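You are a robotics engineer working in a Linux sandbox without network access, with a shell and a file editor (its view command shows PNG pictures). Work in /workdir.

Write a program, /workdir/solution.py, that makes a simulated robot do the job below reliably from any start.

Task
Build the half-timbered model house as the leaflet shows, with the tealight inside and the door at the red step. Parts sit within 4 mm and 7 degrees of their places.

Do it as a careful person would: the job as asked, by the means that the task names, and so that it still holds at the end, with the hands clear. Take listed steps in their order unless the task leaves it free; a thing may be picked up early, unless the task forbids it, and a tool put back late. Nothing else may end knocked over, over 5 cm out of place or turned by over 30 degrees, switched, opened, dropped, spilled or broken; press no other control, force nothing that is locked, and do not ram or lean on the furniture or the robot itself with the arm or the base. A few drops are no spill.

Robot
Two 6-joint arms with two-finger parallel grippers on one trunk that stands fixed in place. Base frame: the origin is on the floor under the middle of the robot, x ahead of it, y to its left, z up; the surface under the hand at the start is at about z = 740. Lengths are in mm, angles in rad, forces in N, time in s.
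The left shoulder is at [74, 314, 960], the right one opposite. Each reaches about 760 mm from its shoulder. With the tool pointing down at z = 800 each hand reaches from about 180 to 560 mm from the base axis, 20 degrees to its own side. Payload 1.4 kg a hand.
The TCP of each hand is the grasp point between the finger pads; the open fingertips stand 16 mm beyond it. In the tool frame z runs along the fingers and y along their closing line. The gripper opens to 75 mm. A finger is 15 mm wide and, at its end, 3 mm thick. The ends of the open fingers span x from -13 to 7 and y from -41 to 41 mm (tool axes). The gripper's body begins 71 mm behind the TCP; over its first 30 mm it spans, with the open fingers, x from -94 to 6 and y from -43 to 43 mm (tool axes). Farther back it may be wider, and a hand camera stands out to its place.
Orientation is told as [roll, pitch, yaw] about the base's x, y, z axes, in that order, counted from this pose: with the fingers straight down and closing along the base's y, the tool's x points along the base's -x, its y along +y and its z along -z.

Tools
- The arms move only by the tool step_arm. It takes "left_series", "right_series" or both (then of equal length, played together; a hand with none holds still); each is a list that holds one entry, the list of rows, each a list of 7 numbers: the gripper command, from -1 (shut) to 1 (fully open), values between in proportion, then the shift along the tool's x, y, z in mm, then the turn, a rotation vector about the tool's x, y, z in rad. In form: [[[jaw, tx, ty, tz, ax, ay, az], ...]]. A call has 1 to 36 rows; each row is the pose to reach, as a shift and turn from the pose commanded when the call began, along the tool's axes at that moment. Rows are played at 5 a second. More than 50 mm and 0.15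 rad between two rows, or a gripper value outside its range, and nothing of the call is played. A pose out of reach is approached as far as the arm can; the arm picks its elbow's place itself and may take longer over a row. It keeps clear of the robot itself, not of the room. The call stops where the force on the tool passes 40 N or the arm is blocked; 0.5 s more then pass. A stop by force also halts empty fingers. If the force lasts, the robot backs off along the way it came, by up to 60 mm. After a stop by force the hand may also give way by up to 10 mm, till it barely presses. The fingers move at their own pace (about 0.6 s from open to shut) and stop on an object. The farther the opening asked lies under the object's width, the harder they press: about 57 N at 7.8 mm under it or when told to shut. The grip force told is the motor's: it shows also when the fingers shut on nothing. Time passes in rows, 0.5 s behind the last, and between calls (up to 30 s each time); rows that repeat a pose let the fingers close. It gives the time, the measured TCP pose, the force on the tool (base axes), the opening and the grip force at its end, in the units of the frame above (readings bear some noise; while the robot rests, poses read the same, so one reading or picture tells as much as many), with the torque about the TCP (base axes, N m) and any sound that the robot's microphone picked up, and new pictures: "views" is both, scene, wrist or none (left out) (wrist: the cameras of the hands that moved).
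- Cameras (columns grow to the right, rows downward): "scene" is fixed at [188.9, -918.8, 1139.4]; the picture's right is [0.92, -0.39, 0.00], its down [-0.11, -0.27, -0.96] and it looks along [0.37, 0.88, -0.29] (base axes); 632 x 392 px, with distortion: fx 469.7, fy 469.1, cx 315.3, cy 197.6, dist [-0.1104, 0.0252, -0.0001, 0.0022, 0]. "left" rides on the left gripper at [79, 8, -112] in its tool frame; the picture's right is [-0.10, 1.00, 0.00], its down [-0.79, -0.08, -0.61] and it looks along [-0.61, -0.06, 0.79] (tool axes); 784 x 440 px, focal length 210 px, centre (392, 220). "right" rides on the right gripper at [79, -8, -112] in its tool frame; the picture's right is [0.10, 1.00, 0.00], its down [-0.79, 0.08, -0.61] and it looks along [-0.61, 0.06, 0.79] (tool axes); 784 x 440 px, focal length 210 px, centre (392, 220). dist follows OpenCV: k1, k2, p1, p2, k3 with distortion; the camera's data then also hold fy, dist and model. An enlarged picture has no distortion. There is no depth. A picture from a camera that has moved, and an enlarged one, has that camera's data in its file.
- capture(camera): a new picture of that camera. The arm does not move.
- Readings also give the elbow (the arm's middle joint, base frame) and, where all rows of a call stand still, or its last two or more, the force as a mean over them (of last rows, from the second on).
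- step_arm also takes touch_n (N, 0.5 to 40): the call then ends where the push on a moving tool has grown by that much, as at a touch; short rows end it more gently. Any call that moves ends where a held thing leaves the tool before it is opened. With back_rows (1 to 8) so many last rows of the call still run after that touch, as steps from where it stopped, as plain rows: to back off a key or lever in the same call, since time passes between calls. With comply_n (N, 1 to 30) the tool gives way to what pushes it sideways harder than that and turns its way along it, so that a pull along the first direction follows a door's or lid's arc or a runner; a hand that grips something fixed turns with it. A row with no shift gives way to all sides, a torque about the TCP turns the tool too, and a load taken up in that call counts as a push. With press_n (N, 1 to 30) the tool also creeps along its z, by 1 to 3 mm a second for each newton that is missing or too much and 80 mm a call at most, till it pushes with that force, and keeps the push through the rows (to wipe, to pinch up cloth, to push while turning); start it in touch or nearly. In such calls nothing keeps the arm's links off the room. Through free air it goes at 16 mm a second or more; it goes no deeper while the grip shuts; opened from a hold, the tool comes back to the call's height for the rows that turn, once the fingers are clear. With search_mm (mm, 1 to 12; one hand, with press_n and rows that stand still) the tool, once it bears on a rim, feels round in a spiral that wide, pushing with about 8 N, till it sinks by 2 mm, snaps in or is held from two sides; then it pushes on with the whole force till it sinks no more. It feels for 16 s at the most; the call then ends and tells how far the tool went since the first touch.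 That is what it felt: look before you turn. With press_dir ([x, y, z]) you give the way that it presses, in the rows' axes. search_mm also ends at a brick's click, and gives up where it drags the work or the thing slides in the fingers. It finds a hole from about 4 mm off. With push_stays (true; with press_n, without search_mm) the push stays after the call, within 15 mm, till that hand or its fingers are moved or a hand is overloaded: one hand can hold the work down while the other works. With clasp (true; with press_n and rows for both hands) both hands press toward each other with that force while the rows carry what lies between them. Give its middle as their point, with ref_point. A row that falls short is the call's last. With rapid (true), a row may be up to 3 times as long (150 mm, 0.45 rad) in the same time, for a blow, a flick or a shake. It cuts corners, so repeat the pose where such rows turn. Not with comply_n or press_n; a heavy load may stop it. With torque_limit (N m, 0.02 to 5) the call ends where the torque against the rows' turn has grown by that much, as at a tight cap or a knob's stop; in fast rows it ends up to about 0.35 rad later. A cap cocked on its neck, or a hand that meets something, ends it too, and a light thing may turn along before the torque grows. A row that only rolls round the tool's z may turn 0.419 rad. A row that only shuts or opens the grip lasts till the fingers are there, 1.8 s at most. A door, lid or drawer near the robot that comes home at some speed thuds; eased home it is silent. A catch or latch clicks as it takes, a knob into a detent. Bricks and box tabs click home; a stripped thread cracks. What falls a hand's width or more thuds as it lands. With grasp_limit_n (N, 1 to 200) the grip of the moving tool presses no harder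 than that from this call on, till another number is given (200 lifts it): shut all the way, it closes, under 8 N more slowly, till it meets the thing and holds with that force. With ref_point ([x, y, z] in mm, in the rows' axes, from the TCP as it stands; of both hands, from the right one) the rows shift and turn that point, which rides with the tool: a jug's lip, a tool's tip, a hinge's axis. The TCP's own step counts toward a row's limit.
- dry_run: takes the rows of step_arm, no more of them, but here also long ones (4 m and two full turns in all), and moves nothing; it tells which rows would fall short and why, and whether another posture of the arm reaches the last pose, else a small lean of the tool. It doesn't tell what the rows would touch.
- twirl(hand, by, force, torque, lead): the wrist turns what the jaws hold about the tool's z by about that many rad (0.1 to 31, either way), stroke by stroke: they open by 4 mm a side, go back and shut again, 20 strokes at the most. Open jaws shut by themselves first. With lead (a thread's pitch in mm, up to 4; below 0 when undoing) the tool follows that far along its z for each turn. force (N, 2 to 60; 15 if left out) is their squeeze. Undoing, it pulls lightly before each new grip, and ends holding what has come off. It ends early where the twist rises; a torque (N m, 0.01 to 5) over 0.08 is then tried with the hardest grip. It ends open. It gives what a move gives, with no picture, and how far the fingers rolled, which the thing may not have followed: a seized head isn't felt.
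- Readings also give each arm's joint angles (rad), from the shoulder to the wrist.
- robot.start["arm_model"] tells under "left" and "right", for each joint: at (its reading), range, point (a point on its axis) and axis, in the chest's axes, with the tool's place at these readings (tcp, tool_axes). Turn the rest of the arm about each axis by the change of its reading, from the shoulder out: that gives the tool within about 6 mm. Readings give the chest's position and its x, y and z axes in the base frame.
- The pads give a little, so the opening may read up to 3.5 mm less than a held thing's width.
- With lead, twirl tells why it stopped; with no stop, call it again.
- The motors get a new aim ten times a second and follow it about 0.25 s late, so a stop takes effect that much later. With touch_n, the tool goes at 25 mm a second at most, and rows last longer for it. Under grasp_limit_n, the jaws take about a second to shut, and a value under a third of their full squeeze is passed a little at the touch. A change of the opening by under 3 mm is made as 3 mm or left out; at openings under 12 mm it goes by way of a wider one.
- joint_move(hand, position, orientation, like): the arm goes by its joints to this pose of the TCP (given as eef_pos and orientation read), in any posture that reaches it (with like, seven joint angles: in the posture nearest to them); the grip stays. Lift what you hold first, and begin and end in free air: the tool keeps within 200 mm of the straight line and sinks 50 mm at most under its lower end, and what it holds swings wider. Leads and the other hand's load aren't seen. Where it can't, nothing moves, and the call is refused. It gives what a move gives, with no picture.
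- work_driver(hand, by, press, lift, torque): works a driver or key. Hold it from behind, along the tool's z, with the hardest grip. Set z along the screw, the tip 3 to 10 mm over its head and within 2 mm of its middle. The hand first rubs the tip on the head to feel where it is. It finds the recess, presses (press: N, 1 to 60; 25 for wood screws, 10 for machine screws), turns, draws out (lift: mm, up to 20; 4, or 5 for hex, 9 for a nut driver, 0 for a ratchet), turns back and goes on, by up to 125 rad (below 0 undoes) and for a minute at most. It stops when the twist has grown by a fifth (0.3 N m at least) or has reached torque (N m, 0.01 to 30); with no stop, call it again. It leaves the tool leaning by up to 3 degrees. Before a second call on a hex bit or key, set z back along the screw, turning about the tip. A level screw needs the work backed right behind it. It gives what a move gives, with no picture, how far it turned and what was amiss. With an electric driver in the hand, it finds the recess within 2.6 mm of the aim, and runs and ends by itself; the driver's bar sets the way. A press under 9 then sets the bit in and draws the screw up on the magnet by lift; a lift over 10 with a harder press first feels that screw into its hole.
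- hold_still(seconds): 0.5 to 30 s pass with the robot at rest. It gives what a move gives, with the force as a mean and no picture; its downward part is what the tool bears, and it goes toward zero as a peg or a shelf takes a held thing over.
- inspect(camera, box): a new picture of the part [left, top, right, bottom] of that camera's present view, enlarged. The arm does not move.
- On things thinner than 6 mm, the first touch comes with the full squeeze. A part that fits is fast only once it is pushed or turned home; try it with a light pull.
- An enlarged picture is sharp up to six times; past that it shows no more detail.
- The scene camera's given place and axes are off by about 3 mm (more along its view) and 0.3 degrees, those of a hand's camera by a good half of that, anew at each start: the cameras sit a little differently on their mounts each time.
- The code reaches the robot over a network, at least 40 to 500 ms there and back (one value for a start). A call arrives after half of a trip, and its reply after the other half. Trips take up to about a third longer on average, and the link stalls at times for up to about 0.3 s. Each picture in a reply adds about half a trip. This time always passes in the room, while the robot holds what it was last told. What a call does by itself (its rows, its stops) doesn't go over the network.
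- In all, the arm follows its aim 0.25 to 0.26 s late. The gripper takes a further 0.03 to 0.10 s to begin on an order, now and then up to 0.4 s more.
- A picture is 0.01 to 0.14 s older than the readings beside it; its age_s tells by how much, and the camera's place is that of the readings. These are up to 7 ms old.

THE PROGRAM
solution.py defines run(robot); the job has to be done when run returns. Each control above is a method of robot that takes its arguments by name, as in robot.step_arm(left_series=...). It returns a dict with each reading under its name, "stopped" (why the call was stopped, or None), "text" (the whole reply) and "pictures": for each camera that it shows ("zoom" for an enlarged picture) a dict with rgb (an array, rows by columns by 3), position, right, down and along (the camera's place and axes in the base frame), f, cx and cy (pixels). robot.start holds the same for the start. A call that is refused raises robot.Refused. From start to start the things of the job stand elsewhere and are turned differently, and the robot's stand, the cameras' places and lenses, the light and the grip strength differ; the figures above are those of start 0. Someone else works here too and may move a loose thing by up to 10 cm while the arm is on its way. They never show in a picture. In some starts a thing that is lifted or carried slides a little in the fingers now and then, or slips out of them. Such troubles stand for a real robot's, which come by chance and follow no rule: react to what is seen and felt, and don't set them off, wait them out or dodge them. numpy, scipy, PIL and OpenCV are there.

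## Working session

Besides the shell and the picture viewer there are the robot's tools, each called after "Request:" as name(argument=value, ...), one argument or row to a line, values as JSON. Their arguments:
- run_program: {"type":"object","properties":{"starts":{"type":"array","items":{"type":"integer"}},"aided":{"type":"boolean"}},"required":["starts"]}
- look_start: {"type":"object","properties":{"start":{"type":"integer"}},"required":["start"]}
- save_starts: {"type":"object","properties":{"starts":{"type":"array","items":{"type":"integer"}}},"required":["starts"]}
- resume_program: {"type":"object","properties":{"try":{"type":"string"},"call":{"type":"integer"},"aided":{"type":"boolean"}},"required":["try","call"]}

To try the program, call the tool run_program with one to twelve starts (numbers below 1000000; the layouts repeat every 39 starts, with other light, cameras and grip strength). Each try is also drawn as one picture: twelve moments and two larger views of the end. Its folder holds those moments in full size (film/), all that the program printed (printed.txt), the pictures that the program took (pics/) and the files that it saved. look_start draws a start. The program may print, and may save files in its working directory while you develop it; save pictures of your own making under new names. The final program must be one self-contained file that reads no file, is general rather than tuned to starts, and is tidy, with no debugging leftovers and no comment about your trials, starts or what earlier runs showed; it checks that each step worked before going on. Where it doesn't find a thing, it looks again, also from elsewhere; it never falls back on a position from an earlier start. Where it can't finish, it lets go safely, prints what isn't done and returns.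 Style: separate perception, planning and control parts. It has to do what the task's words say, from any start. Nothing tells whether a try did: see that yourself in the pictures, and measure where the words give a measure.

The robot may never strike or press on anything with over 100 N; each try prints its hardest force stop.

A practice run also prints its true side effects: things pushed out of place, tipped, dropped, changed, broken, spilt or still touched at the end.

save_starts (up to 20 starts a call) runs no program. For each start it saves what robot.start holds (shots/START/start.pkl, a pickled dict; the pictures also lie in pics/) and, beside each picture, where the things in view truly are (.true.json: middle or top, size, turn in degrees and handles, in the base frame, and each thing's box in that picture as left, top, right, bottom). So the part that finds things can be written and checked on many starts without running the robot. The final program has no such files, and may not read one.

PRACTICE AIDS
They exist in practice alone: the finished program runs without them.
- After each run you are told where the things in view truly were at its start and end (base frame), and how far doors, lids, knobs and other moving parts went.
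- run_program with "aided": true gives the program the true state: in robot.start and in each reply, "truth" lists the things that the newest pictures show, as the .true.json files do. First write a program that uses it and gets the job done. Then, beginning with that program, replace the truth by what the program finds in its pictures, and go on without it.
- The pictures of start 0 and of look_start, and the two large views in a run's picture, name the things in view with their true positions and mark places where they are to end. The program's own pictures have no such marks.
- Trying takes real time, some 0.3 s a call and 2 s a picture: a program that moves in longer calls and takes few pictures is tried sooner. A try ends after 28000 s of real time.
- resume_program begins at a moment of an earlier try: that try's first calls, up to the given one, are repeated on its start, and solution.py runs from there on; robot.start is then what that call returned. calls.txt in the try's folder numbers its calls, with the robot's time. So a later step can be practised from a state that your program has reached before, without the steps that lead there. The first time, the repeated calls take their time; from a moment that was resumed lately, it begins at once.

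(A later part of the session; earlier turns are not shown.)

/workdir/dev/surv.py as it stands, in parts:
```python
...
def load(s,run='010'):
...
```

```bash
cd /workdir; cat src/35_search.py src/40_world.py src/45_sight.py
```

```text
# ======================================================================
# Perception: finding things on the table by their colours
# ======================================================================

# Redness, blueness and brightness (logarithms, against the table's), and how far each may stray.
TINTS = {
    TABLE: ((0.00, 0.00, -0.10), (0.06, 0.07, 0.80)),
    WOOD: ((0.37, -0.11, 0.24), (0.06, 0.06, 0.50)),
    STONE: ((0.20, 0.14, -0.11), (0.045, 0.05, 0.35)),
    RED: ((0.90, -0.01, -0.17), (0.11, 0.08, 0.40)),
    BRASS: ((0.42, -0.52, -0.10), (0.10, 0.25, 0.50)),
    DARK: ((0.35, -0.05, -1.00), (0.14, 0.16, 0.50)),
    TIMBER: ((0.37, 0.04, -0.53), (0.08, 0.07, 0.40)),
    PLASTER: ((0.19, 0.13, 0.55), (0.045, 0.06, 0.40)),
    BRICK: ((0.58, -0.04, -0.07), (0.11, 0.07, 0.45)),
    GREEN: ((-0.36, -0.10, -0.25), (0.12, 0.07, 0.45)),
    BLUE: ((-0.24, 0.70, 0.00), (0.14, 0.16, 0.45)),
    YELLOW: ((0.30, -0.28, 0.48), (0.07, 0.15, 0.45)),
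}
HIDDEN_MATCH = np.uint8(80)  # what a point counts for where it can't be seen


def tints_of(logs):
    return np.stack([logs[..., 0] - logs[..., 1], logs[..., 2] - logs[..., 1], (logs[..., 0] + logs[..., 1] + logs[..., 2]) / 3], -1)


def table_tint(picture):
    """The tint of the green table top, which takes out a camera's colour cast."""
    tints = tints_of(picture.logs[::4, ::4]).reshape(-1, 3)
    greenness = -tints[:, 0] - tints[:, 1]
    tint = np.median(tints[greenness > np.percentile(greenness, 70)], 0)
    for _ in range(4):
        tint = np.median(tints[np.linalg.norm(tints[:, :2] - tint[:2], axis=1) < 0.12], 0)
    return tint


def silhouette(picture, bodies, grow=0):
    """The pixels that shapes cover, which are posed in the camera's frame."""
    mask = np.zeros(picture.size[::-1], np.uint8)
    for shape, place in bodies:
        for solid in shape.solids:
            corners = apply(place, solid.corners)
            if corners[:, 2].min() > 5:
                pixels = np.clip(picture.project(corners), -5000, 5000)
                cv2.fillConvexPoly(mask, cv2.convexHull(np.rint(pixels).astype(np.int32)), 1)
    return cv2.dilate(mask, np.ones((2 * grow + 1,) * 2, np.uint8)) > 0


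class Template:
    """Coloured points on a group that rests on the table, and bare table around it."""

    def __init__(self, group, rest, period, count=150):
        rng = np.random.default_rng(0)
        skin = group.skin
        points, normals = apply(rest, skin[:, :3]), skin[:, 3:6] @ rest[:3, :3].T
        odds = skin[:, 7] * (normals[:, 2] > -0.3) * np.where(normals[:, 2] > 0.5, 1.0, 0.6)
        for shape, place in group.posed(rest):
            odds *= shape.depths(apply(inverse(place), points + 0.3 * normals)).min(1) > 0
        colours = skin[:, 6].astype(int)
        odds /= np.sqrt(np.bincount(colours, odds)[colours] + 1e-9)
        chosen = np.searchsorted(np.cumsum(odds), (np.arange(count) + 0.5) / count * odds.sum())
        rim = cv2.convexHull(apply(rest, group.corners)[:, :2].astype(np.float32))[:, 0]
        sides = np.roll(rim, -1, 0) - rim
        lengths = np.linalg.norm(sides, axis=1)
        side = np.searchsorted(np.cumsum(lengths), (np.arange(count // 4) + 0.5) / (count // 4) * lengths.sum())
        outward = unit(np.c_[sides[side, 1], -sides[side, 0]])
        around = rim[side] + rng.random((len(side), 1)) * sides[side] + 7 * outward
        self.rest, self.period, self.count = rest, period, count
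        points = np.vstack([points[chosen], np.c_[around, np.full(len(side), TABLE_Z)]])
        self.points = np.float32(np.c_[points, np.ones(len(points))])
        self.normals = np.float32(np.vstack([normals[chosen], np.c_[outward, np.full(len(side), 0.3)]]))
        self.colours = np.int32(np.r_[colours[chosen], np.full(len(side), TABLE)])


class ColourView:
    """How well each pixel of a picture matches each colour of the kit, in 255ths."""

    def __init__(self, picture, tint):
        self.picture, self.camera, self.covered, self.marks = picture, None, None, None
        tints = cv2.split(tints_of(picture.logs) - tint.astype(np.float32))
        self.match = np.zeros((len(COLOURS),) + tints[0].shape, np.uint8)
        for colour, (means, strays) in TINTS.items():
            miss = sum(np.square((tint - mean) / stray) for tint, mean, stray in zip(tints, means, strays))
            self.match[colour] = 255 * np.exp(-0.25 * miss)
        self.bare = cv2.morphologyEx(self.match[TABLE], cv2.MORPH_CLOSE, np.ones((3, 3), np.uint8)) > 60
        self.match[TABLE] = 255 * self.bare

    def aim(self, camera, covered):
        """Takes the camera's pose, and the pixels that are explained already."""
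        self.camera, self.covered = camera, covered
        marks = np.where(covered, HIDDEN_MATCH, self.match)
        self.marks = np.pad(marks, ((0, 0), (1, 1), (1, 1)), constant_values=HIDDEN_MATCH)

    def scores(self, template, tries):
        """How well the template matches at each x, y and yaw."""
        cos, sin = np.cos(tries[:, 2]), np.sin(tries[:, 2])
        places = np.zeros((len(tries), 3, 4))
        places[:, 0, 0], places[:, 0, 1], places[:, 1, 0], places[:, 1, 1], places[:, 2, 2] = cos, -sin, sin, cos, 1
        places[:, :, 3] = np.c_[tries[:, :2], np.zeros(len(tries))] - self.camera[:3, 3]
        sight = np.einsum("nij,ni->nj", places[:, :, :3], unit(places[:, :, 3] + (0, 0, TABLE_Z)))
        weights = np.sqrt(np.maximum(np.float32(-sight) @ template.normals.T, 0))
        (cx, cy), f = self.picture.centre + 1.5, self.picture.f
        lens = np.float32(np.array([[f, 0, cx], [0, f, cy], [0, 0, 1]]) @ self.camera[:3, :3].T @ places)
        u, v, depth = (lens[:, k] @ template.points.T for k in range(3))
        depth = np.maximum(depth, 1)
        _, height, width = self.marks.shape
        spots = np.clip(v / depth, 0, height - 1).astype(np.int32) * width + np.clip(u / depth, 0, width - 1).astype(np.int32)
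        match = self.marks.ravel()[spots + template.colours * (height * width)] * weights
        on, around = (match[:, part].sum(1) / (255 * weights[:, part].sum(1) + 1e-6)
                      for part in (slice(template.count), slice(template.count, None)))
        return on * (0.3 + 0.7 * around)

    def seeds(self, template, rng):
        """Random poses that each lay one point of the template on a pixel of its colour."""
        bare = np.float32(self.bare[::2, ::2])
        amid_table = np.minimum(2 * cv2.blur(bare, (31, 31)), 1) ** 2 * (1 - bare)
        tries = []
        for colour in np.unique(template.colours[:template.count]):
            odds = np.cumsum(np.float32(self.match[colour, ::2, ::2]) ** 2 * amid_table * ~self.covered[::2, ::2], dtype=float)
            points = np.repeat(template.points[template.colours == colour], 40, 0)
            spots = np.minimum(np.searchsorted(odds, rng.random(len(points)) * odds[-1]), len(odds) - 1)
            rays = self.picture.rays(2.0 * np.c_[spots % bare.shape[1], spots // bare.shape[1]]) @ self.camera[:3, :3].T
            reach = (points[:, 2] - self.camera[2, 3]) / np.minimum(rays[:, 2], -0.05)
            hits = self.camera[:2, 3] + rays[:, :2] * reach[:, None]
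            yaws = rng.random(len(points)) * 2 * np.pi
            arms = (points[:, 0] + 1j * points[:, 1]) * np.exp(1j * yaws)
            tries.append(np.c_[hits[:, 0] - arms.real, hits[:, 1] - arms.imag, yaws])
        return np.vstack(tries)

    def search(self, template, allowed):
        """The best matching poses, among the positions that the function allows."""
        rng = np.random.default_rng(0)
        tries = self.seeds(template, rng)
        size = np.linalg.norm(template.points[:, :2], axis=1).max()
        for keep, step in ((24, 0.14), (14, 0.08), (10, 0.05), (8, 0.025), (3, 0.0)):
            tries = tries[allowed(tries[:, :2])]
            if not len(tries):
                return []
            scores, best = self.scores(template, tries), []
            while len(best) < keep and scores.max() > 0:
                top = scores.argmax()
                best.append(np.r_[tries[top], scores[top]])
                turned = np.abs(wrap(tries[:, 2] - tries[top, 2], template.period))
                scores[np.hypot(*(tries[:, :2] - tries[top, :2]).T) + size * turned < 0.5 * size] = 0
            best = np.array(best).reshape(-1, 4)
            jitter = rng.normal(size=(50 * len(best), 3)) * step * np.array([size, size, 1.5])
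            tries = np.vstack([best[:, :3], np.repeat(best[:, :3], 50, 0) + jitter])
        return [(score, flat_pose(x, y, 0, yaw) @ template.rest) for x, y, yaw, score in best]
# ======================================================================
# Perception: one Kalman filter over the arms' errors and the poses of all things
# ======================================================================

OFFSET_ERROR = np.array([1.5, 3.5, 4.0, 3.0, 2.0, 1.5]) * DEG  # of each joint's reading
FLEX_ERROR = np.array([0.0, 2.0, 2.0, 2.0, 2.0, 0.0]) * DEG  # under the hand's weight
PLAY_ERROR = np.array([0.2, 0.12, 0.12, 0.12, 0.25, 0.25]) * DEG
FIT_FLOOR = spread([0.12] * 3, [0.12 * DEG] * 3)  # what no picture tells better
ON_TABLE = spread(150, 150, 0.3, 0.1 * DEG, 0.1 * DEG, 1.0)


def lying_doubt(place):
    """The doubt about a thing that lies somewhere on the table, in its own axes."""
    turn = adjoint(pose(rotation=place[:3, :3].T))
    return turn @ ON_TABLE @ turn.T


class Node:
    """A frame with an uncertain pose on its support: the room (None), a hand or a thing."""

    def __init__(self, support, place, slot):
        self.support, self.place, self.slot = support, place, slot

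    @property
    def pose(self):
        return self.place if self.support is None else self.support.pose @ self.place

    def jacobian(self, size):
        """How the filter's states move the frame, as twists in the base frame."""
        out = np.zeros((6, size)) if self.support is None else self.support.jacobian(size)
        out[:, self.slot] += adjoint(self.pose)
        return out

    def correct(self, change):
        self.place = self.place @ twist_pose(change[self.slot])


class Thing(Node):
    def __init__(self, kind, support, place, slot):
        super().__init__(support, place, slot)
        self.kind = kind


class Hand:
    """An arm's readings, and its offsets, flex and play, which lead from them to the truth."""

    def __init__(self, name, slot):
        self.name, self.side, self.slot = name, 1 if name == "right" else -1, slot
        self.errors = np.zeros(18)
        self.support = self.camera = self.tint = None
        self.read_joints, self.opening = np.zeros(6), FULL_OPENING

    def effects(self, q):
        """The joint errors that each state causes in this posture."""
        points, axes, tool = chain(q, self.side)
        load = (np.cross(apply(tool, (-44, 0, -110)) - points, -UP) * axes).sum(1) / 300
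        return np.hstack([np.eye(6), np.diag(load), np.eye(6)])

    def error_at(self, q):
        return self.effects(q) @ self.errors

    def update(self):
        self.joints = self.read_joints + self.error_at(self.read_joints)
        self.pose = forward(self.joints, self.side)

    def jacobian(self, size):
        points, axes, _ = chain(self.joints, self.side)
        out = np.zeros((6, size))
        out[:, self.slot] = np.vstack([np.cross(points, axes).T, axes.T]) @ self.effects(self.read_joints)
        return out

    def correct(self, change):
        self.errors = self.errors + change[self.slot]
        self.update()


class World:
    def __init__(self):
        self.covariance = np.zeros((0, 0))
        self.nodes, self.things, self.hands = [], [], []

    def new_slot(self, covariance):
        size = len(self.covariance)
        self.covariance = np.pad(self.covariance, (0, len(covariance)))
        self.covariance[size:, size:] = covariance
        return slice(size, size + len(covariance))

    def add_hand(self, name):
        hand = Hand(name, None)
        covariance = spread(OFFSET_ERROR, FLEX_ERROR, PLAY_ERROR)
        # The tool is turned by degrees, but displaced by some millimetres only.
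        for q in (np.array([0.3, 0.4, 1.4, 1.3, 1.57, 0.0]), np.array([0.0, 0.9, 1.1, 0.7, 1.57, 0.0])):
            shift = tool_jacobian(q, hand.side)[:3] @ hand.effects(q)
            spreading = covariance @ shift.T
            covariance -= spreading @ np.linalg.solve(shift @ spreading + 7.0 ** 2 * np.eye(3), spreading.T)
        hand.slot = self.new_slot(covariance)
        self.nodes.append(hand)
        self.hands.append(hand)
        return hand

    def add_camera(self, support, place, covariance):
        self.nodes.append(Node(support, place, self.new_slot(covariance)))
        return self.nodes[-1]

    def add_thing(self, kind, support, place, covariance):
        self.things.append(Thing(kind, support, place, self.new_slot(covariance)))
        self.nodes.append(self.things[-1])
        return self.things[-1]

    def take_readings(self, hand, joints, opening):
        """After a move, the play in the joints is in part a new one."""
        travel = np.abs(joints - hand.read_joints)
        if travel.max() > 1e-4:
            kept = np.exp(-travel / 0.5 - 0.15 * np.minimum(travel / 0.004, 1))
            play = np.arange(hand.slot.stop - 6, hand.slot.stop)
            self.covariance[play] *= kept[:, None]
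            self.covariance[:, play] *= kept
            self.covariance[play, play] += (1 - kept ** 2) * PLAY_ERROR ** 2
            hand.errors[-6:] *= kept
        hand.read_joints, hand.opening = joints, opening
        hand.update()

    def relative_jacobian(self, node, other):
        """How the states move a frame against another, as twists in the frame itself."""
        size = len(self.covariance)
        return adjoint(inverse(node.pose)) @ (node.jacobian(size) - (0 if other is None else other.jacobian(size)))

    def doubt(self, node, other):
        jacobian = self.relative_jacobian(node, other)
        return jacobian @ self.covariance @ jacobian.T

    def loosen(self, node, covariance):
        self.covariance[node.slot, node.slot] += covariance

    def reset(self, node, support, place, covariance):
        """Forgets what was known of a pose."""
        node.support, node.place = support, place
        self.covariance[node.slot] = self.covariance[:, node.slot] = 0
        self.loosen(node, covariance)

    def hand_over(self, node, support):
        """Lets a thing ride on another support from now on, where it is."""
        change = np.eye(len(self.covariance))
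        change[node.slot] = self.relative_jacobian(node, support)
        node.place = node.pose if support is None else inverse(support.pose) @ node.pose
        node.support = support
        self.covariance = change @ self.covariance @ change.T

    def absorb(self, node, other, place, information, pull=None):
        """Takes in a measurement of a frame's pose in another frame."""
        pull = np.zeros(6) if pull is None else pull
        applied = np.zeros(len(self.covariance))
        for _ in range(4):
            jacobian = self.relative_jacobian(node, other)
            believed = node.pose if other is None else inverse(other.pose) @ node.pose
            miss = pose_twist(inverse(believed) @ place) + jacobian @ applied
            spreading = self.covariance @ jacobian.T
            gain = spreading @ np.linalg.inv(np.eye(6) + information @ jacobian @ spreading)
            change = gain @ (information @ miss + pull) - applied
            for each in self.nodes:
                each.correct(change)
            applied += change
            if np.abs(jacobian @ change * [1, 1, 1, 100, 100, 100]).max() < 1.5:
                break
        self.covariance -= gain @ information @ spreading.T
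        self.covariance = (self.covariance + self.covariance.T) / 2

    def absorb_fit(self, thing, camera, fit):
        """Takes in a fit, no surer than the floor allows about the middle of what was seen."""
        lever = adjoint(pose(fit.edges.rows[:, :3].mean(0)))
        soften = np.linalg.inv(np.eye(6) + fit.information @ lever @ FIT_FLOOR @ lever.T)
        self.absorb(thing, camera, fit.place, soften @ fit.information, soften @ fit.pull)

    def riders(self, support):
        return [thing for thing in self.things if thing.support is support]

    def group(self, thing):
        """A thing together with all that stands on it."""
        return Group([(thing.kind.shape, np.eye(4))] + [(rider.kind.shape, rider.place) for rider in self.riders(thing)])
# ======================================================================
# Perception: keeping the world up to date from the hands' cameras
# ======================================================================

WORK_AREA = np.array([[110.0, -700.0], [860.0, 750.0]])
GOOD_FIT = 0.42
GOOD_MATCH = 0.3


def in_work_area(positions):
    return ((positions > WORK_AREA[0]) & (positions < WORK_AREA[1])).all(-1)


class View:
    """A picture from a hand's camera, with the readings that belong to it."""

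    def __init__(self, data, hand):
        self.picture, self.hand = Picture(data), hand
        self.readings = hand.read_joints, hand.opening
        if hand.tint is None:
            hand.tint = table_tint(self.picture)

    def colours(self):
        return ColourView(self.picture, self.hand.tint)


class Sight:
    def __init__(self, world):
        self.world = world

    @contextlib.contextmanager
    def through(self, view):
        """Puts the hand where it was for this view, and gives its camera."""
        now = view.hand.read_joints, view.hand.opening
        self.world.take_readings(view.hand, *view.readings)
        yield view.hand.camera
        self.world.take_readings(view.hand, *now)

    def bodies(self, camera, without=()):
        """The hands and the known things, posed in a camera's frame."""
        back = inverse(camera.pose)
        out = [(thing.kind.shape, back @ thing.pose) for thing in self.world.things if thing not in without]
        for hand in self.world.hands:
            out += [(shape, back @ hand.pose @ place) for shape, place in hand_bodies(hand.opening, FINGER_SHADES)]
        return out

    def fit(self, view, thing, covariance=None):
        """Fits a thing, with all that stands on it, to a view."""
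        camera = view.hand.camera
        if covariance is None:
            covariance = 1.5 * self.world.doubt(thing, camera) + spread([0.4] * 3, [0.3 * DEG] * 3)
        others = self.bodies(camera, [thing] + self.world.riders(thing)) + [(TABLE_TOP, inverse(camera.pose))]
        return fit_edges(view.picture, self.world.group(thing), inverse(camera.pose) @ thing.pose, covariance, others)

    def refine(self, view, thing, least=GOOD_FIT):
        """Measures a thing where it is believed to be, and tells whether it is there."""
        with self.through(view) as camera:
            fit = self.fit(view, thing)
            if fit.quality < least:
                return False
            self.world.absorb_fit(thing, camera, fit)
        return True

    def candidates(self, view, thing, templates, allowed):
        with self.through(view) as camera:
            known = self.bodies(camera, [thing] + self.world.riders(thing))
            view.colours.aim(camera.pose, silhouette(view.picture, known, 2))
            return [(score, place, view) for template in templates
                    for score, place in view.colours.search(template, allowed)]

    def try_candidate(self, view, thing, place):
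        """Fits a thing near a pose that its colours suggest; also gives the match of its colours there."""
        with self.through(view) as camera:
            self.world.reset(thing, None, place, lying_doubt(place))
            covariance = self.world.doubt(thing, camera)
            middle = thing.kind.shape.middle
            ray = unit(middle - apply(inverse(place), camera.pose[:3, 3]))
            across = (np.eye(3) - np.outer(ray, ray)) @ np.c_[np.eye(3), -skew(middle)]
            told = np.vstack([across / 4.0, np.r_[0, 0, 0, place[2, :3]] * thing.kind.shape.radius / 5.0])
            return self.fit(view, thing, np.linalg.inv(np.linalg.inv(covariance) + told.T @ told))

    def find(self, views, thing, allowed=in_work_area, rests=None):
        """Searches the views for a thing on the table, and tells whether it was found."""
        rests = rests or [pose((0, 0, TABLE_Z + thing.kind.stand))]
        before = thing.support, thing.place
        templates = [Template(self.world.group(thing), rest, 2 * np.pi / (len(thing.kind.turns) if rest[2, 2] > 0.99 else 1))
                     for rest in rests]
        found = [each for view in views for each in self.candidates(view, thing, templates, allowed)]
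        found.sort(key=lambda each: -each[0])
        best = (0.0,)
        for score, place, view in found[:6]:
            if score < GOOD_MATCH or score + 0.7 < best[0]:
                break
            for turn in (0, np.pi)[:1 + (thing.kind in LOPSIDED)]:
                turned = pose(place[:3, 3], rot_z(turn) @ place[:3, :3])
                fit = self.try_candidate(view, thing, turned)
                if fit.quality > GOOD_FIT and score + fit.quality > best[0]:
                    best = score + fit.quality, turned, view, fit
        if len(best) == 1:
            self.world.reset(thing, *before, ON_TABLE)
            return False
        _, place, view, fit = best
        with self.through(view) as camera:
            self.world.reset(thing, None, place, lying_doubt(place))
            self.world.absorb_fit(thing, camera, fit)
        for other in views:
            if other is not view:
                self.refine(other, thing, 0.55)
        return True
```

```bash
cd /workdir; cat dev/new.py dev/surv.py dev/base1.py; cat solution.py | tail -60; ls shots/0 shots/0/pics; cat shots/0/pics/*scene*.true.json | head -80
```

```text
import os; os.environ['OPENBLAS_NUM_THREADS']='1'
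import sys,pickle,glob,time,json
import numpy as np; np.set_printoptions(suppress=True,linewidth=180,precision=2)
for f in sorted(glob.glob('/workdir/src/*.py')): exec(compile(open(f).read(),f,'exec'))
def show(pic,sc=1):
    im=cv2.resize(pic.rgb[...,::-1],None,fx=sc,fy=sc,interpolation=cv2.INTER_CUBIC); return (255*(im/255.)**0.7).astype(np.uint8)
def draw(im,e,sc=1):
    if e is None: return im
    for p,k in zip(e.pixels,getattr(e,'match',np.ones(len(e.pixels)))):
        cv2.circle(im,tuple(int(v) for v in np.rint(((p+.5)*sc-.5)*8)),5,(0,255,0) if k>.5 else (255,0,255),-1,cv2.LINE_AA,3)
    return im
def tile(ims,cols,out='v/m.png',sc=1):
    h=max(i.shape[0] for i in ims); w=max(i.shape[1] for i in ims)
    M=np.zeros((-(-len(ims)//cols)*h,cols*w,3),np.uint8)
    for k,i in enumerate(ims): M[k//cols*h:k//cols*h+i.shape[0],k%cols*w:k%cols*w+i.shape[1]]=i
    cv2.imwrite('/workdir/'+out,M if sc==1 else cv2.resize(M,None,fx=sc,fy=sc,interpolation=cv2.INTER_AREA))
cv2.setNumThreads(1)
exec(open('/workdir/dev/new.py').read())
def load(s,run='010'):
    L=pickle.load(open(f'/workdir/runs/{run}_start{s}/log.pkl','rb'))
    W=World(); H={n:W.add_hand(n) for n in('left','right')}; V=[]
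    for l in L:
        if l['kind']!='pic' or l['tag']!='zoom': continue
        h=H[l['side']]; T=pose(l['p'],l['R']); W.take_readings(h,joints_for(T,h.side)[0],l['w'])
        v=View(l['pic'],h); V.append(v)
        if h.camera is None: h.camera=W.add_camera(h,inverse(T)@v.picture.told,spread([2]*3,[.2*DEG]*3))
    return W,V
def survey(W,V,verbose=False):
    S=Sight(W); out=[]
    for kind in (PLINTH,PANEL_RACK,POST_RACK,FRAME,ROOF,ROOF,GABLE,GABLE,RIDGE,CHIMNEY,TEALIGHT):
        t=W.add_thing(kind,None,pose((0,0,-5000)),ON_TABLE)
        for k,pl in RACKED.get(kind,[]): W.add_thing(k,t,pl,spread([.3]*3,[1*DEG]*3))
        t0=time.time(); ok=S.find(V,t); out.append((t,ok,time.time()-t0))
    return S,out
if __name__=='__main__':
  ims=[]; stats=[]
  for s in map(int,sys.argv[1:]):
    W,V=load(s); S,out=survey(W,V); txt=''
    for t,ok,dt in out:
        best=0
        for v in V:
            with S.through(v): f=S.fit(v,t) if ok else None
            if f and f.quality>best and f.count>40: best=f.quality
        p=t.pose; txt+=f' {t.kind.name[:6]} {p[0,3]:.0f},{p[1,3]:.0f},{yaw_of(p)/DEG:.0f} q{best:.2f}|' if ok else f' **{t.kind.name} MISSING|'
    print(s,txt,f'{sum(o[2] for o in out):.1f}s')
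    row=[]
    for v in V:
        im=show(v.picture)
        with S.through(v) as cam:
            for t,ok,dt in out:
                if ok: draw(im,Edges(v.picture,W.group(t),inverse(cam.pose)@t.pose,S.bodies(cam,[t]+W.riders(t))))
            px=np.random.default_rng(0).integers(0,[784,440],(40000,2))
            cs=[cast_scene(S.bodies(cam),v.picture.rays(px+d))[1] for d in((0,0),(1.5,0),(-1.5,0),(0,1.5),(0,-1.5))]
            k=(np.array(cs)==cs[0]).all(0)&(cs[0]>HAND)
            stats.append(np.c_[cs[0][k],tints_of(v.picture.logs[px[k,1],px[k,0]])-v.hand.tint])
        row.append(im[::-1,::-1])
    ims+=[row[2],row[3],row[0],row[1]]
  tile(ims[:8],2); A=np.vstack(stats)
  for c,n in enumerate(COLOURS):
    a=A[A[:,0]==c,1:]
    if len(a): print(n,len(a),np.median(a,0),(np.percentile(a,90,0)-np.percentile(a,10,0))/2.56)
import numpy as np, pickle, time
from scipy.spatial.transform import Rotation as Rot
R0=np.diag([-1.,1.,-1.])
def rpy2R(o): return Rot.from_euler('xyz',o).as_matrix()@R0
def R2rpy(R): return Rot.from_matrix(R@R0).as_euler('xyz')
def Rx(a): c,s=np.cos(a),np.sin(a); return np.array([[1,0,0],[0,c,-s],[0,s,c]])
def Ry(a): c,s=np.cos(a),np.sin(a); return np.array([[c,0,s],[0,1,0],[-s,0,c]])
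def Rz(a): c,s=np.cos(a),np.sin(a); return np.array([[c,-s,0],[s,c,0],[0,0,1]])
OFF,L1,L2,EL,L3,L4,TX,O5=20.,264.,245.,60.,73.5,166.8,44.0,0.0058
LO=np.array([-2.58,-1.535,0.035,-1.535,0.035,-2.059]); HI=np.array([3.019,2.059,3.054,1.535,3.106,2.059])
def fk(q,sg):
    R=Rz(sg*q[0]); p=np.array([60,-300.*sg,960])+R@[OFF,0,0]
    R=R@Ry(q[1]); p=p+R@[0,0,L1]
    R=R@Ry(q[2]); p=p+R@[-EL,0,L2]
    R=R@Ry(q[3]+O5); p=p+R@[0,0,L3]
    R=R@Rx(sg*(q[4]-np.pi/2))@Rz(sg*q[5])
    return p+R@[TX,0,L4],R
def ik(p,R,sg):
    c=p-R@[TX,0,L4]-[60,-300.*sg,960]
    a=np.arctan2(c[1],c[0]); M=Rz(-a)@R
    pit=np.arctan2(M[0,2],M[2,2])%(2*np.pi); N=Ry(-pit)@M
    q5=np.arctan2(-N[1,2],N[2,2]); q6=np.arctan2(-N[0,1],N[0,0])
    r=np.hypot(c[0],c[1])-OFF-L3*np.sin(pit); z=c[2]-L3*np.cos(pit)
    F=np.hypot(L2,EL); d=np.hypot(r,z); ce=(d*d-L1*L1-F*F)/(2*L1*F)
    if abs(ce)>0.995: return None
    e=np.arccos(ce); q2=np.arctan2(r,z)-np.arctan2(F*np.sin(e),L1+F*np.cos(e)); q3=e+np.arctan2(EL,L2)
    q=np.array([sg*a,q2,q3,pit-q2-q3-O5,sg*q5+np.pi/2,sg*q6])
    return q if (q>LO+.03).all() and (q<HI-.03).all() else None
CAM={1:(np.array([79,-8,-112.]),np.array([[.10,1,0],[-.79,.08,-.61],[-.61,.06,.79]]).T),-1:(np.array([79,8,-112.]),np.array([[-.10,1,0],[-.79,-.08,-.61],[-.61,-.06,.79]]).T)}
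LOG=[]
def project(pic,P):
    d=np.asarray(P,float)-pic['position']
    z=d@pic['along']; return np.stack([pic['f']*(d@pic['right'])/z+pic['cx'],pic['f']*(d@pic['down'])/z+pic['cy']],-1)
class Arm:
    def __init__(s,robot,side):
        s.robot=robot; s.side=side; s.sg=1 if side=='right' else -1; s.jaw=1.0; s.upd(robot.start); s.cp,s.cR=s.p,s.R
    def upd(s,r):
        s.p=np.array(r[s.side+'_eef_pos']); s.R=rpy2R(r[s.side+'_orientation']); s.r=r
        s.f=np.array(r[s.side+'_force']); s.q=np.delete(np.array(r[s.side+'_joint angles']),2); s.w=r[s.side+'_width']
    def log(s,r,tag=''):
        LOG.append(dict(kind='move',side=s.side,tag=tag,cp=s.cp,cR=s.cR,p=s.p,R=s.R,q=s.q,f=s.f,w=s.w,t=r['time_s'],stopped=r['stopped'],text=r['text']))
    def jmove(s,p,R):
        r=s.robot.joint_move(hand=s.side,position=[float(x) for x in p],orientation=[float(x) for x in R2rpy(R)]); s.upd(r); s.cp,s.cR=np.array(p,float),R; s.log(r,'j')
    def poses(s,poses,tag='',**k):
        for i in range(0,len(poses),36):
            ch=poses[i:i+36]
            rows=[[float(s.jaw),*map(float,s.cR.T@(p-s.cp)),*map(float,Rot.from_matrix(s.cR.T@R).as_rotvec())] for p,R in ch]
            r=s.robot.step_arm(**{s.side+'_series':[rows]},**k); s.upd(r); s.cp,s.cR=ch[-1]; s.log(r,tag)
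            if r['stopped'] or 'reach' in r['text']: print('!!',r['stopped'],[l for l in r['text'].split('\n') if 'reach' in l]); break
        return r
    def line(s,p,R=None,step=30,ang=0.12,hold=1,**k):
        R=s.cR if R is None else R; p=np.array(p,float)
        a=Rot.from_matrix(s.cR.T@R).as_rotvec()
        n=int(max(1,np.ceil(np.linalg.norm(p-s.cp)/step),np.ceil(np.linalg.norm(a)/ang)))
        ps=[(s.cp+(p-s.cp)*i/n,s.cR@Rot.from_rotvec(a*i/n).as_matrix()) for i in range(1,n+1)]
        return s.poses(ps+[ps[-1]]*hold,**k)
    def goq(s,q,hold=1,**k):
        q0=ik(s.cp,s.cR,s.sg); q0=s.q if q0 is None else q0
        for n in range(1,200):
            ps=[fk(q0+(q-q0)*i/n,s.sg) for i in range(n+1)]
            if all(np.linalg.norm(a[0]-b[0])<35 and Rot.from_matrix(a[1].T@b[1]).magnitude()<.12 for a,b in zip(ps,ps[1:])): break
        return s.poses(ps[1:]+[ps[-1]]*hold,**k)
    def campic(s):
        c,C=CAM[s.sg]; A=s.R@C
        return dict(position=s.p+s.R@c,right=A[:,0],down=A[:,1],along=A[:,2],f=210.1,cx=392,cy=220)
    def snap(s,box=None,tag=''):
        if box is None:
            r=s.robot.capture(camera=s.side); pic=r['pictures'][s.side]
        else:
            r=s.robot.inspect(camera=s.side,box=[int(b) for b in box]); pic=r['pictures']['zoom']
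        LOG.append(dict(kind='pic',side=s.side,tag=tag,box=box,pic=pic,p=s.p,R=s.R,q=s.q,w=s.w,truth=r.get('truth')))
        return pic
    def zoom(s,T,rad,tag=''):
        c=s.campic(); T=np.array(T,float); u=project(c,T); h=max(37,210*rad/((T-c['position'])@c['along']))
        return s.snap([max(0,u[0]-h),max(0,u[1]-h),min(784,u[0]+h),min(440,u[1]+h)],tag)
def view(sg,T,az,el,dist,zmin=900,seed=0):
    rng=np.random.default_rng(seed); T=np.array(T,float); best=None
    want=np.array([np.cos(np.radians(az))*np.cos(np.radians(el)),np.sin(np.radians(az))*np.cos(np.radians(el)),np.sin(np.radians(el))])
    c,C=CAM[sg]
    def cost(q):
        p,R=fk(q,sg); cp=p+R@c; d=(T-cp)@(R@C)
        if d[2]<20: return 1e3-d[2]
        u=d[:2]/d[2]*210
        low=min((p+R@x)[2] for x in ([0,41,16],[0,-41,16],[-94,43,-71],[-94,-43,-71],[100,0,-112]))
        return np.linalg.norm(cp-(T+want*dist))/20+max(0,abs(u[0])-120)/20+max(0,abs(u[1]+110)-25)/10+max(0,zmin-low)/2+max(0,p[0]-690)/2+max(0,200-p[0])/2+max(0,-sg*-p[1]*-1-1000)+max(0,sg*p[1]-150)/2
    lo=np.array([-1,-.3,.5,-1.2,.9,-1.9]); hi=np.array([1.3,1.6,2.4,1.45,2.2,1.9])
    Q=lo+(hi-lo)*rng.random((1500,6)); q=min(Q,key=cost); cq=cost(q)
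    for i in range(2500):
        x=np.clip(q+rng.normal(size=6)*.25*(1-i/2600)**2,lo,hi); cx=cost(x)
        if cx<cq: q,cq=x,cx
    return q
def savelog():
    pickle.dump(LOG,open('log.pkl','wb'))
            r=s.robot.capture(camera=s.side); pic=r['pictures'][s.side]
        else:
            r=s.robot.inspect(camera=s.side,box=[int(b) for b in box]); pic=r['pictures']['zoom']
        LOG.append(dict(kind='pic',side=s.side,tag=tag,box=box,pic=pic,p=s.p,R=s.R,q=s.q,w=s.w,truth=r.get('truth')))
        return pic
    def zoom(s,T,rad,tag=''):
        c=s.campic(); T=np.array(T,float); u=project(c,T); h=max(37,210*rad/((T-c['position'])@c['along']))
        return s.snap([max(0,u[0]-h),max(0,u[1]-h),min(784,u[0]+h),min(440,u[1]+h)],tag)
def view(sg,T,az,el,dist,zmin=900,seed=0):
    rng=np.random.default_rng(seed); T=np.array(T,float); best=None
    want=np.array([np.cos(np.radians(az))*np.cos(np.radians(el)),np.sin(np.radians(az))*np.cos(np.radians(el)),np.sin(np.radians(el))])
    c,C=CAM[sg]
    def cost(q):
        p,R=fk(q,sg); cp=p+R@c; d=(T-cp)@(R@C)
        if d[2]<20: return 1e3-d[2]
        u=d[:2]/d[2]*210
        low=min((p+R@x)[2] for x in ([0,41,16],[0,-41,16],[-94,43,-71],[-94,-43,-71],[100,0,-112]))
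        return np.linalg.norm(cp-(T+want*dist))/20+max(0,abs(u[0])-120)/20+max(0,abs(u[1]+110)-25)/10+max(0,zmin-low)/2+max(0,p[0]-690)/2+max(0,200-p[0])/2+max(0,-sg*-p[1]*-1-1000)+max(0,sg*p[1]-150)/2
    lo=np.array([-1,-.3,.5,-1.2,.9,-1.9]); hi=np.array([1.3,1.6,2.4,1.45,2.2,1.9])
    Q=lo+(hi-lo)*rng.random((1500,6)); q=min(Q,key=cost); cq=cost(q)
    for i in range(2500):
        x=np.clip(q+rng.normal(size=6)*.25*(1-i/2600)**2,lo,hi); cx=cost(x)
        if cx<cq: q,cq=x,cx
    return q
def savelog():
    pickle.dump(LOG,open('log.pkl','wb'))

BAND=np.array([6,16,13,8,10,8])*1e-3
def run(robot):
    rng=np.random.default_rng(1)
    arms=[Arm(robot,'left'),Arm(robot,'right')]
    base={}
    for a,(x,y,z,lean,yaw) in zip(arms,((420,120,930,0,0.6),(520,-250,900,25,0.1))):
        R=Rz(yaw)@Ry(-np.radians(lean))@R0; base[a.side]=ik(np.array([x,y,z]),R,a.sg); print(base[a.side])
        a.jmove([x,y,z],R)
    out=[]
    def send(seqs,tag,tg):
        rows={}
        for a in arms:
            ps=[fk(q,a.sg) for q in seqs[a.side]]
            rows[a.side+'_series']=[[[1.0,*map(float,a.cR.T@(p-a.cp)),*map(float,Rot.from_matrix(a.cR.T@R).as_rotvec())] for p,R in ps]]
            a.cp,a.cR=ps[-1]
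        r=robot.step_arm(**rows)
        for a in arms:
            q0=a.q; a.upd(r)
            out.append(dict(side=a.side,tag=tag,target=tg[a.side],seq=np.array(seqs[a.side]),q0=q0,q=a.q,p=a.p,R=a.R,f=a.f,m=np.array(r[a.side+'_moment']),t=r['time_s'],stopped=r['stopped']))
    plans={'A':[0,0],'B':None,'C':[2.2,-2,1.8,-1.6,1.4,-1.2,1,0],'D':[1.8,1.8,-1.5,-1.5,1.2,1.2,-1,-1,0],'E':[-2,-2,1,1],'F':[3.5,-3.2,2.9,-2.6,2.3,-2,1.7,-1.4,1.1,0]}
    for tag,plan in plans.items():
        for k in range(12):
            tg={a.side:base[a.side]+rng.normal(size=6)*.005 for a in arms}
            seqs={}
            for a in arms:
                t=tg[a.side]
                seqs[a.side]=[t+BAND*np.sign(t-a.q)]*2 if plan is None else [t+BAND*g*np.array([1,1,-1,1,1,1]) for g in plan]
            send(seqs,tag,tg)
    # slow ramp up and down in all joints, with a reading at each step
    for k,g in enumerate(list(np.arange(0,3.1,.2))+list(np.arange(2.8,-3.1,-.2))):
        tg={a.side:base[a.side]+BAND*g*np.array([1,1,-1,1,1,1]) for a in arms}
        send({s:[t] for s,t in tg.items()},'ramp',tg)
    pickle.dump(out,open('log.pkl','wb'))
shots/0:
pics
start.pkl

shots/0/pics:
000_left.json
000_left.png
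000_left.true.json
000_right.json
000_right.png
000_right.true.json
000_scene.json
000_scene.png
000_scene.true.json
{"time_s": 0.0, "things": [{"name": "house plinth", "centre": [392.0, 59.0, 754.0], "size": [210.0, 150.0, 28.0], "yaw": 152.0, "tilt": 0, "foot_top_z": [740.0, 768.0], "box": [175, 218, 282, 252]}, {"name": "electric tealight", "centre": [650.0, 225.0, 756.0], "size": [38.0, 38.0, 33.0], "yaw": -153.0, "tilt": 0, "foot_top_z": [740.0, 773.0], "box": [302, 192, 316, 205]}, {"name": "corner post", "centre": [348.0, 504.0, 803.0], "size": [20.0, 20.0, 114.0], "yaw": 2.0, "tilt": 0, "foot_top_z": [746.0, 860.0], "box": [179, 160, 184, 186]}, {"name": "corner post", "centre": [400.0, 505.0, 803.0], "size": [20.0, 20.0, 114.0], "yaw": -88.0, "tilt": 0, "foot_top_z": [746.0, 860.0], "box": [195, 150, 201, 184]}, {"name": "corner post", "centre": [452.0, 507.0, 803.0], "size": [20.0, 20.0, 114.0], "yaw": 2.0, "tilt": 0, "foot_top_z": [746.0, 860.0], "box": [212, 148, 218, 182]}, {"name": "corner post", "centre": [350.0, 452.0, 803.0], "size": [20.0, 20.0, 114.0], "yaw": -88.0, "tilt": 0, "foot_top_z": [746.0, 860.0], "box": [181, 157, 191, 190]}, {"name": "wall post", "centre": [402.0, 453.0, 797.0], "size": [20.0, 20.0, 102.0], "yaw": 2.0, "tilt": 0, "foot_top_z": [746.0, 848.0], "box": [198, 157, 209, 188]}, {"name": "wall post", "centre": [454.0, 455.0, 797.0], "size": [20.0, 20.0, 102.0], "yaw": -88.0, "tilt": 0, "foot_top_z": [746.0, 848.0], "box": [215, 155, 225, 185]}, {"name": "door panel", "centre": [422.0, 366.0, 783.0], "size": [62.0, 6.0, 77.0], "yaw": -100.0, "tilt": 0, "foot_top_z": [744.0, 821.0], "box": [215, 169, 217, 194]}, {"name": "window panel", "centre": [404.0, 260.0, 783.0], "size": [62.0, 6.0, 77.0], "yaw": -100.0, "tilt": 0, "foot_top_z":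 [744.0, 821.0], "box": [215, 179, 220, 208]}, {"name": "plaster panel", "centre": [468.0, 359.0, 783.0], "size": [62.0, 6.0, 77.0], "yaw": -100.0, "tilt": 0, "foot_top_z": [744.0, 821.0], "box": [230, 168, 234, 195]}, {"name": "plaster panel", "centre": [450.0, 252.0, 783.0], "size": [62.0, 6.0, 77.0], "yaw": -100.0, "tilt": 0, "foot_top_z": [744.0, 821.0], "box": [233, 178, 238, 207]}, {"name": "brick panel", "centre": [513.0, 351.0, 783.0], "size": [77.0, 6.0, 77.0], "yaw": -100.0, "tilt": 0, "foot_top_z": [744.0, 821.0], "box": [246, 166, 251, 195]}, {"name": "brick panel", "centre": [495.0, 245.0, 783.0], "size": [77.0, 6.0, 77.0], "yaw": -100.0, "tilt": 0, "foot_top_z": [744.0, 821.0], "box": [249, 176, 255, 206]}, {"name": "timber frame", "centre": [444.0, -175.0, 747.0], "size": [170.0, 110.0, 15.0], "yaw": -105.0, "tilt": 0, "foot_top_z": [740.0, 755.0], "box": [257, 251, 324, 302]}, {"name": "house gable", "centre": [415.0, -346.0, 777.0], "size": [20.0, 160.0, 74.0], "yaw": 125.0, "tilt": 0, "foot_top_z": [740.0, 814.0], "box": [270, 282, 340, 356]}]}
```

View /workdir/start0/pics/000_scene.png

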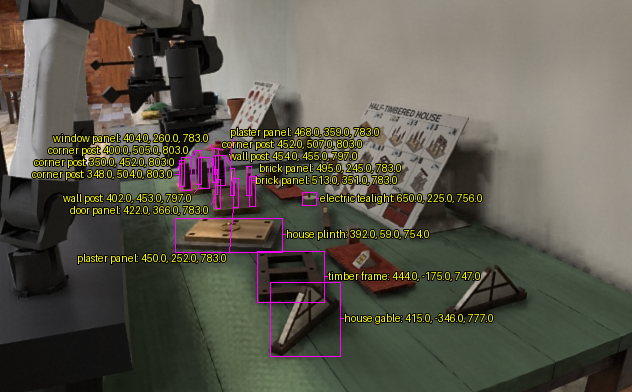

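```bash
cd /workdir; cat > /tmp/a.py <<'E'
import json,glob,numpy as np
for s in range(39):
    T={}
    for f in glob.glob(f'shots/{s}/pics/*.true.json'):
        for t in json.load(open(f))['things']:
            T.setdefault(t['name'],{})[tuple(t['centre'])]=t
    def g(n): return ' '.join('(%d,%d,%d)'%(t['centre'][0],t['centre'][1],t['yaw']) for t in T.get(n,{}).values())
    def m(n):
        a=np.array([k for k in T.get(n,{})]); return '(%d,%d)'%tuple(a.mean(0)[:2]) if len(a) else '-'
    print(s,'pl',g('house plinth'),'tea',g('electric tealight'),'posts',m('corner post'),'brick',g('brick panel'),'door',m('door panel'),'fr',g('timber frame'),'gab',g('house gable'),[n for n in T if n not in('house plinth','electric tealight','corner post','wall post','brick panel','door panel','window panel','plaster panel','timber frame','house gable')])
E
python3 /tmp/a.py
```

```text
0 pl (392,59,152) tea (650,225,-153) posts (387,492) brick (513,351,-100) (495,245,-100) door (422,366) fr (444,-175,-105) gab (415,-346,125) []
1 pl (468,72,-84) tea (673,76,-119) posts (399,512) brick (465,360,-96) (454,253,-96) door (373,369) fr (268,-121,-6) gab (387,-313,90) []
2 pl (451,59,-31) tea (651,208,-125) posts (481,503) brick (547,368,-86) (554,260,-86) door (455,362) fr (477,-200,-126) gab (435,-397,-106) []
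3 pl (420,5,-84) tea (670,74,-133) posts (315,389) brick (546,291,-92) (543,183,-92) door (454,294) fr (418,-215,33) gab (391,-388,-44) []
4 pl (459,-28,-86) tea (637,145,-167) posts (341,322) brick (567,255,-89) (568,147,-89) door (475,254) fr (483,-271,-72) gab (314,-503,-26) []
5 pl (353,11,72) tea (500,72,-165) posts (310,437) brick (537,310,-92) (534,202,-92) door (445,313) fr (340,-253,-14) gab (444,-388,-93) []
6 pl (436,19,-95) tea (681,3,-149) posts (360,456) brick (522,321,-88) (526,213,-88) door (430,317) fr (306,-185,8) gab (358,-366,25) []
7 pl (436,-87,26) tea (668,-28,111) posts (384,359) brick (557,197,-93) (551,89,-93) door (465,202) fr (317,-319,60) gab (619,-368,9) []
8 pl (379,-22,16) tea (646,-2,66) posts (455,414) brick (516,268,-85) (525,160,-85) door (424,260) fr (364,-269,-158) gab (368,-398,-101) []
9 pl (431,122,-8) tea  posts (433,548) brick (533,402,-85) (542,294,-85) door (441,394) fr (444,-172,-81) gab (731,-113,-2) (543,-391,-9) []
10 pl (456,-92,-95) tea (578,175,9) posts (398,386) brick (441,208,-85) (450,100,-85) door (350,201) fr (261,-276,130) gab (481,-445,-88) []
11 pl (371,-46,108) tea (519,38,5) posts (435,402) brick (541,263,-88) (544,155,-88) door (449,260) fr (505,-270,-90) gab (360,-335,-139) []
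12 pl (345,2,-108) tea (554,79,176) posts (375,456) brick (498,306,-93) (492,198,-93) door (406,311) fr (443,-264,-1) gab (359,-422,97) []
13 pl (353,4,-161) tea (590,133,-118) posts (412,487) brick (518,302,-93) (513,194,-93) door (427,306) fr (407,-226,168) gab (664,-317,-165) []
14 pl (478,-26,-94) tea (618,56,-164) posts (357,426) brick (549,263,-91) (547,155,-91) door (457,265) fr (289,-180,-89) gab (396,-410,121) []
15 pl (467,19,-91) tea (608,62,80) posts (403,469) brick (545,304,-88) (548,196,-88) door (453,302) fr (412,-228,150) gab (483,-388,-104) []
16 pl (379,-117,-164) tea (590,-27,16) posts (353,365) brick (537,194,-91) (535,86,-91) door (445,195) fr (311,-338,15) gab (358,-457,-87) []
17 pl (423,-5,99) tea (618,141,-159) posts (348,447) brick (515,295,-90) (514,187,-90) door (423,296) fr (372,-288,32) gab (595,-403,-65) []
18 pl (470,110,-90) tea (605,379,-160) posts (373,552) brick (520,417,-84) (532,309,-84) door (428,407) fr (318,-203,174) gab (494,-371,120) []
19 pl (314,-34,19) tea (644,47,-7) posts (445,379) brick (492,252,-84) (504,144,-84) door (401,242) fr (434,-282,-106) gab (429,-429,-80) []
20 pl (501,-80,-92) tea (643,-66,4) posts (442,367) brick (587,212,-82) (602,105,-82) door (496,199) fr (360,-278,-167) gab (487,-429,-100) []
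21 pl (260,88,-99) tea (661,159,-66) posts (352,493) brick (494,315,-89) (496,207,-89) door (402,313) fr (343,-152,-113) gab (379,-324,-116) []
22 pl (369,-99,-35) tea (703,69,-132) posts (350,362) brick (479,211,-80) (498,104,-80) door (388,194) fr (331,-378,-68) gab (606,-446,164) []
23 pl (462,6,-93) tea (647,64,-61) posts (397,450) brick (533,295,-98) (518,188,-98) door (442,307) fr (413,-254,-77) gab (627,-420,62) []
24 pl (399,154,177) tea (630,167,44) posts (354,556) brick (551,408,-91) (548,300,-91) door (459,410) fr (342,-102,-98) gab (604,-378,14) []
25 pl (434,-9,-177) tea (663,10,105) posts (446,421) brick (566,263,-92) (562,155,-92) door (474,266) fr (437,-262,1) gab (506,-592,106) []
26 pl (509,-26,-92) tea (675,188,-21) posts (406,378) brick (581,254,-90) (581,146,-90) door (489,254) fr (401,-208,-178) gab (543,-348,-174) []
27 pl (371,53,158) tea (631,240,157) posts (442,497) brick (509,358,-92) (506,250,-92) door (417,361) fr (349,-178,-59) gab (313,-410,149) []
28 pl (484,8,-97) tea (652,143,39) posts (388,465) brick (518,303,-87) (524,195,-87) door (427,298) fr (428,-243,112) gab (593,-468,-32) []
29 pl (320,78,-95) tea (659,138,-44) posts (413,402) brick (546,268,-90) (545,160,-90) door (454,268) fr (438,-273,172) gab (642,-378,145) []
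30 pl (378,-65,164) tea (551,114,-60) posts (367,396) brick (448,237,-79) (468,131,-79) door (357,220) fr (457,-274,-91) gab (388,-443,-62) []
31 pl (459,-16,0) tea (730,42,-119) posts (422,397) brick (513,260,-93) (507,152,-93) door (421,265) fr (473,-205,-151) gab (402,-404,-46) []
32 pl (573,-100,-88) tea (761,-46,86) posts (474,381) brick (549,206,-84) (560,99,-84) door (457,197) fr (380,-74,-84) gab (720,-488,13) []
33 pl (493,10,-97) tea (647,20,61) posts (413,449) brick (507,298,-90) (508,190,-90) door (415,297) fr (464,-249,-88) gab (446,-426,-95) []
34 pl (303,-6,153) tea (659,100,-172) posts (422,447) brick (531,305,-83) (543,197,-83) door (440,294) fr (442,-226,-90) gab (401,-382,-108) []
35 pl (427,26,-18) tea (649,195,51) posts (440,469) brick (505,315,-80) (524,209,-80) door (415,300) fr (374,-182,162) gab (361,-451,-75) []
36 pl (408,-54,173) tea (606,61,7) posts (406,354) brick (527,204,-92) (523,96,-92) door (435,208) fr (423,-267,-70) gab (289,-450,-63) []
37 pl (468,74,169) tea (580,255,-107) posts (457,503) brick (470,359,-84) (480,251,-84) door (378,349) fr (409,-193,-4) gab (535,-424,-62) []
38 pl (419,106,-108) tea (599,173,35) posts (332,577) brick (534,420,-89) (537,312,-89) door (442,417) fr (304,-153,1) gab (706,-206,-21) []
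```

```bash
cd /workdir; python3 dev/surv.py 0 1 2>&1 | head -3; ls runs/010_start0 runs/010_start0/*/ | head -40
```

```text
0  plinth 400,57,152 q0.75| panel  465,305,-100 q0.84| post r 408,480,2 q0.67| timber 451,-177,-105 q0.82| roof h 601,-205,-90 q0.85| roof h 629,367,-90 q0.84| gable 421,-349,125 q0.82| gable 720,-410,91 q0.81| ridge  636,69,-111 q0.72| chimne 641,-71,74 q0.83| tealig 658,225,-9 q0.82| 7.6s
1  plinth 469,72,-84 q0.68| panel  411,313,-95 q0.85| post r 409,502,-1 q0.72| timber 267,-121,175 q0.76| roof h 555,-201,-88 q0.84| roof h 618,329,-64 q0.86| gable 388,-313,90 q0.90| gable 751,-351,67 q0.85| ridge  583,80,88 q0.69| chimne 664,-49,143 q0.83| tealig 672,79,-92 q0.78| 7.0s
wood 18449 [ 0.37 -0.11  0.28] [0.03 0.04 0.34]
runs/010_start0:
calls.txt
film
film.png
log.pkl
pics
printed.txt
solution.py

runs/010_start0/film/:
00_0s.png
01_0s.png
02_0s.png
03_8s.png
04_8s.png
05_8s.png
06_8s.png
07_8s.png
08_8s.png
09_9s.png
10_9s.png
11_9s.png

runs/010_start0/pics/:
000_left.json
000_left.png
000_right.json
000_right.png
000_scene.json
000_scene.png
002_zoom.json
002_zoom.png
003_zoom.json
003_zoom.png
004_left.json
004_left.png
005_right.json
005_right.png
008_zoom.json
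008_zoom.png
```

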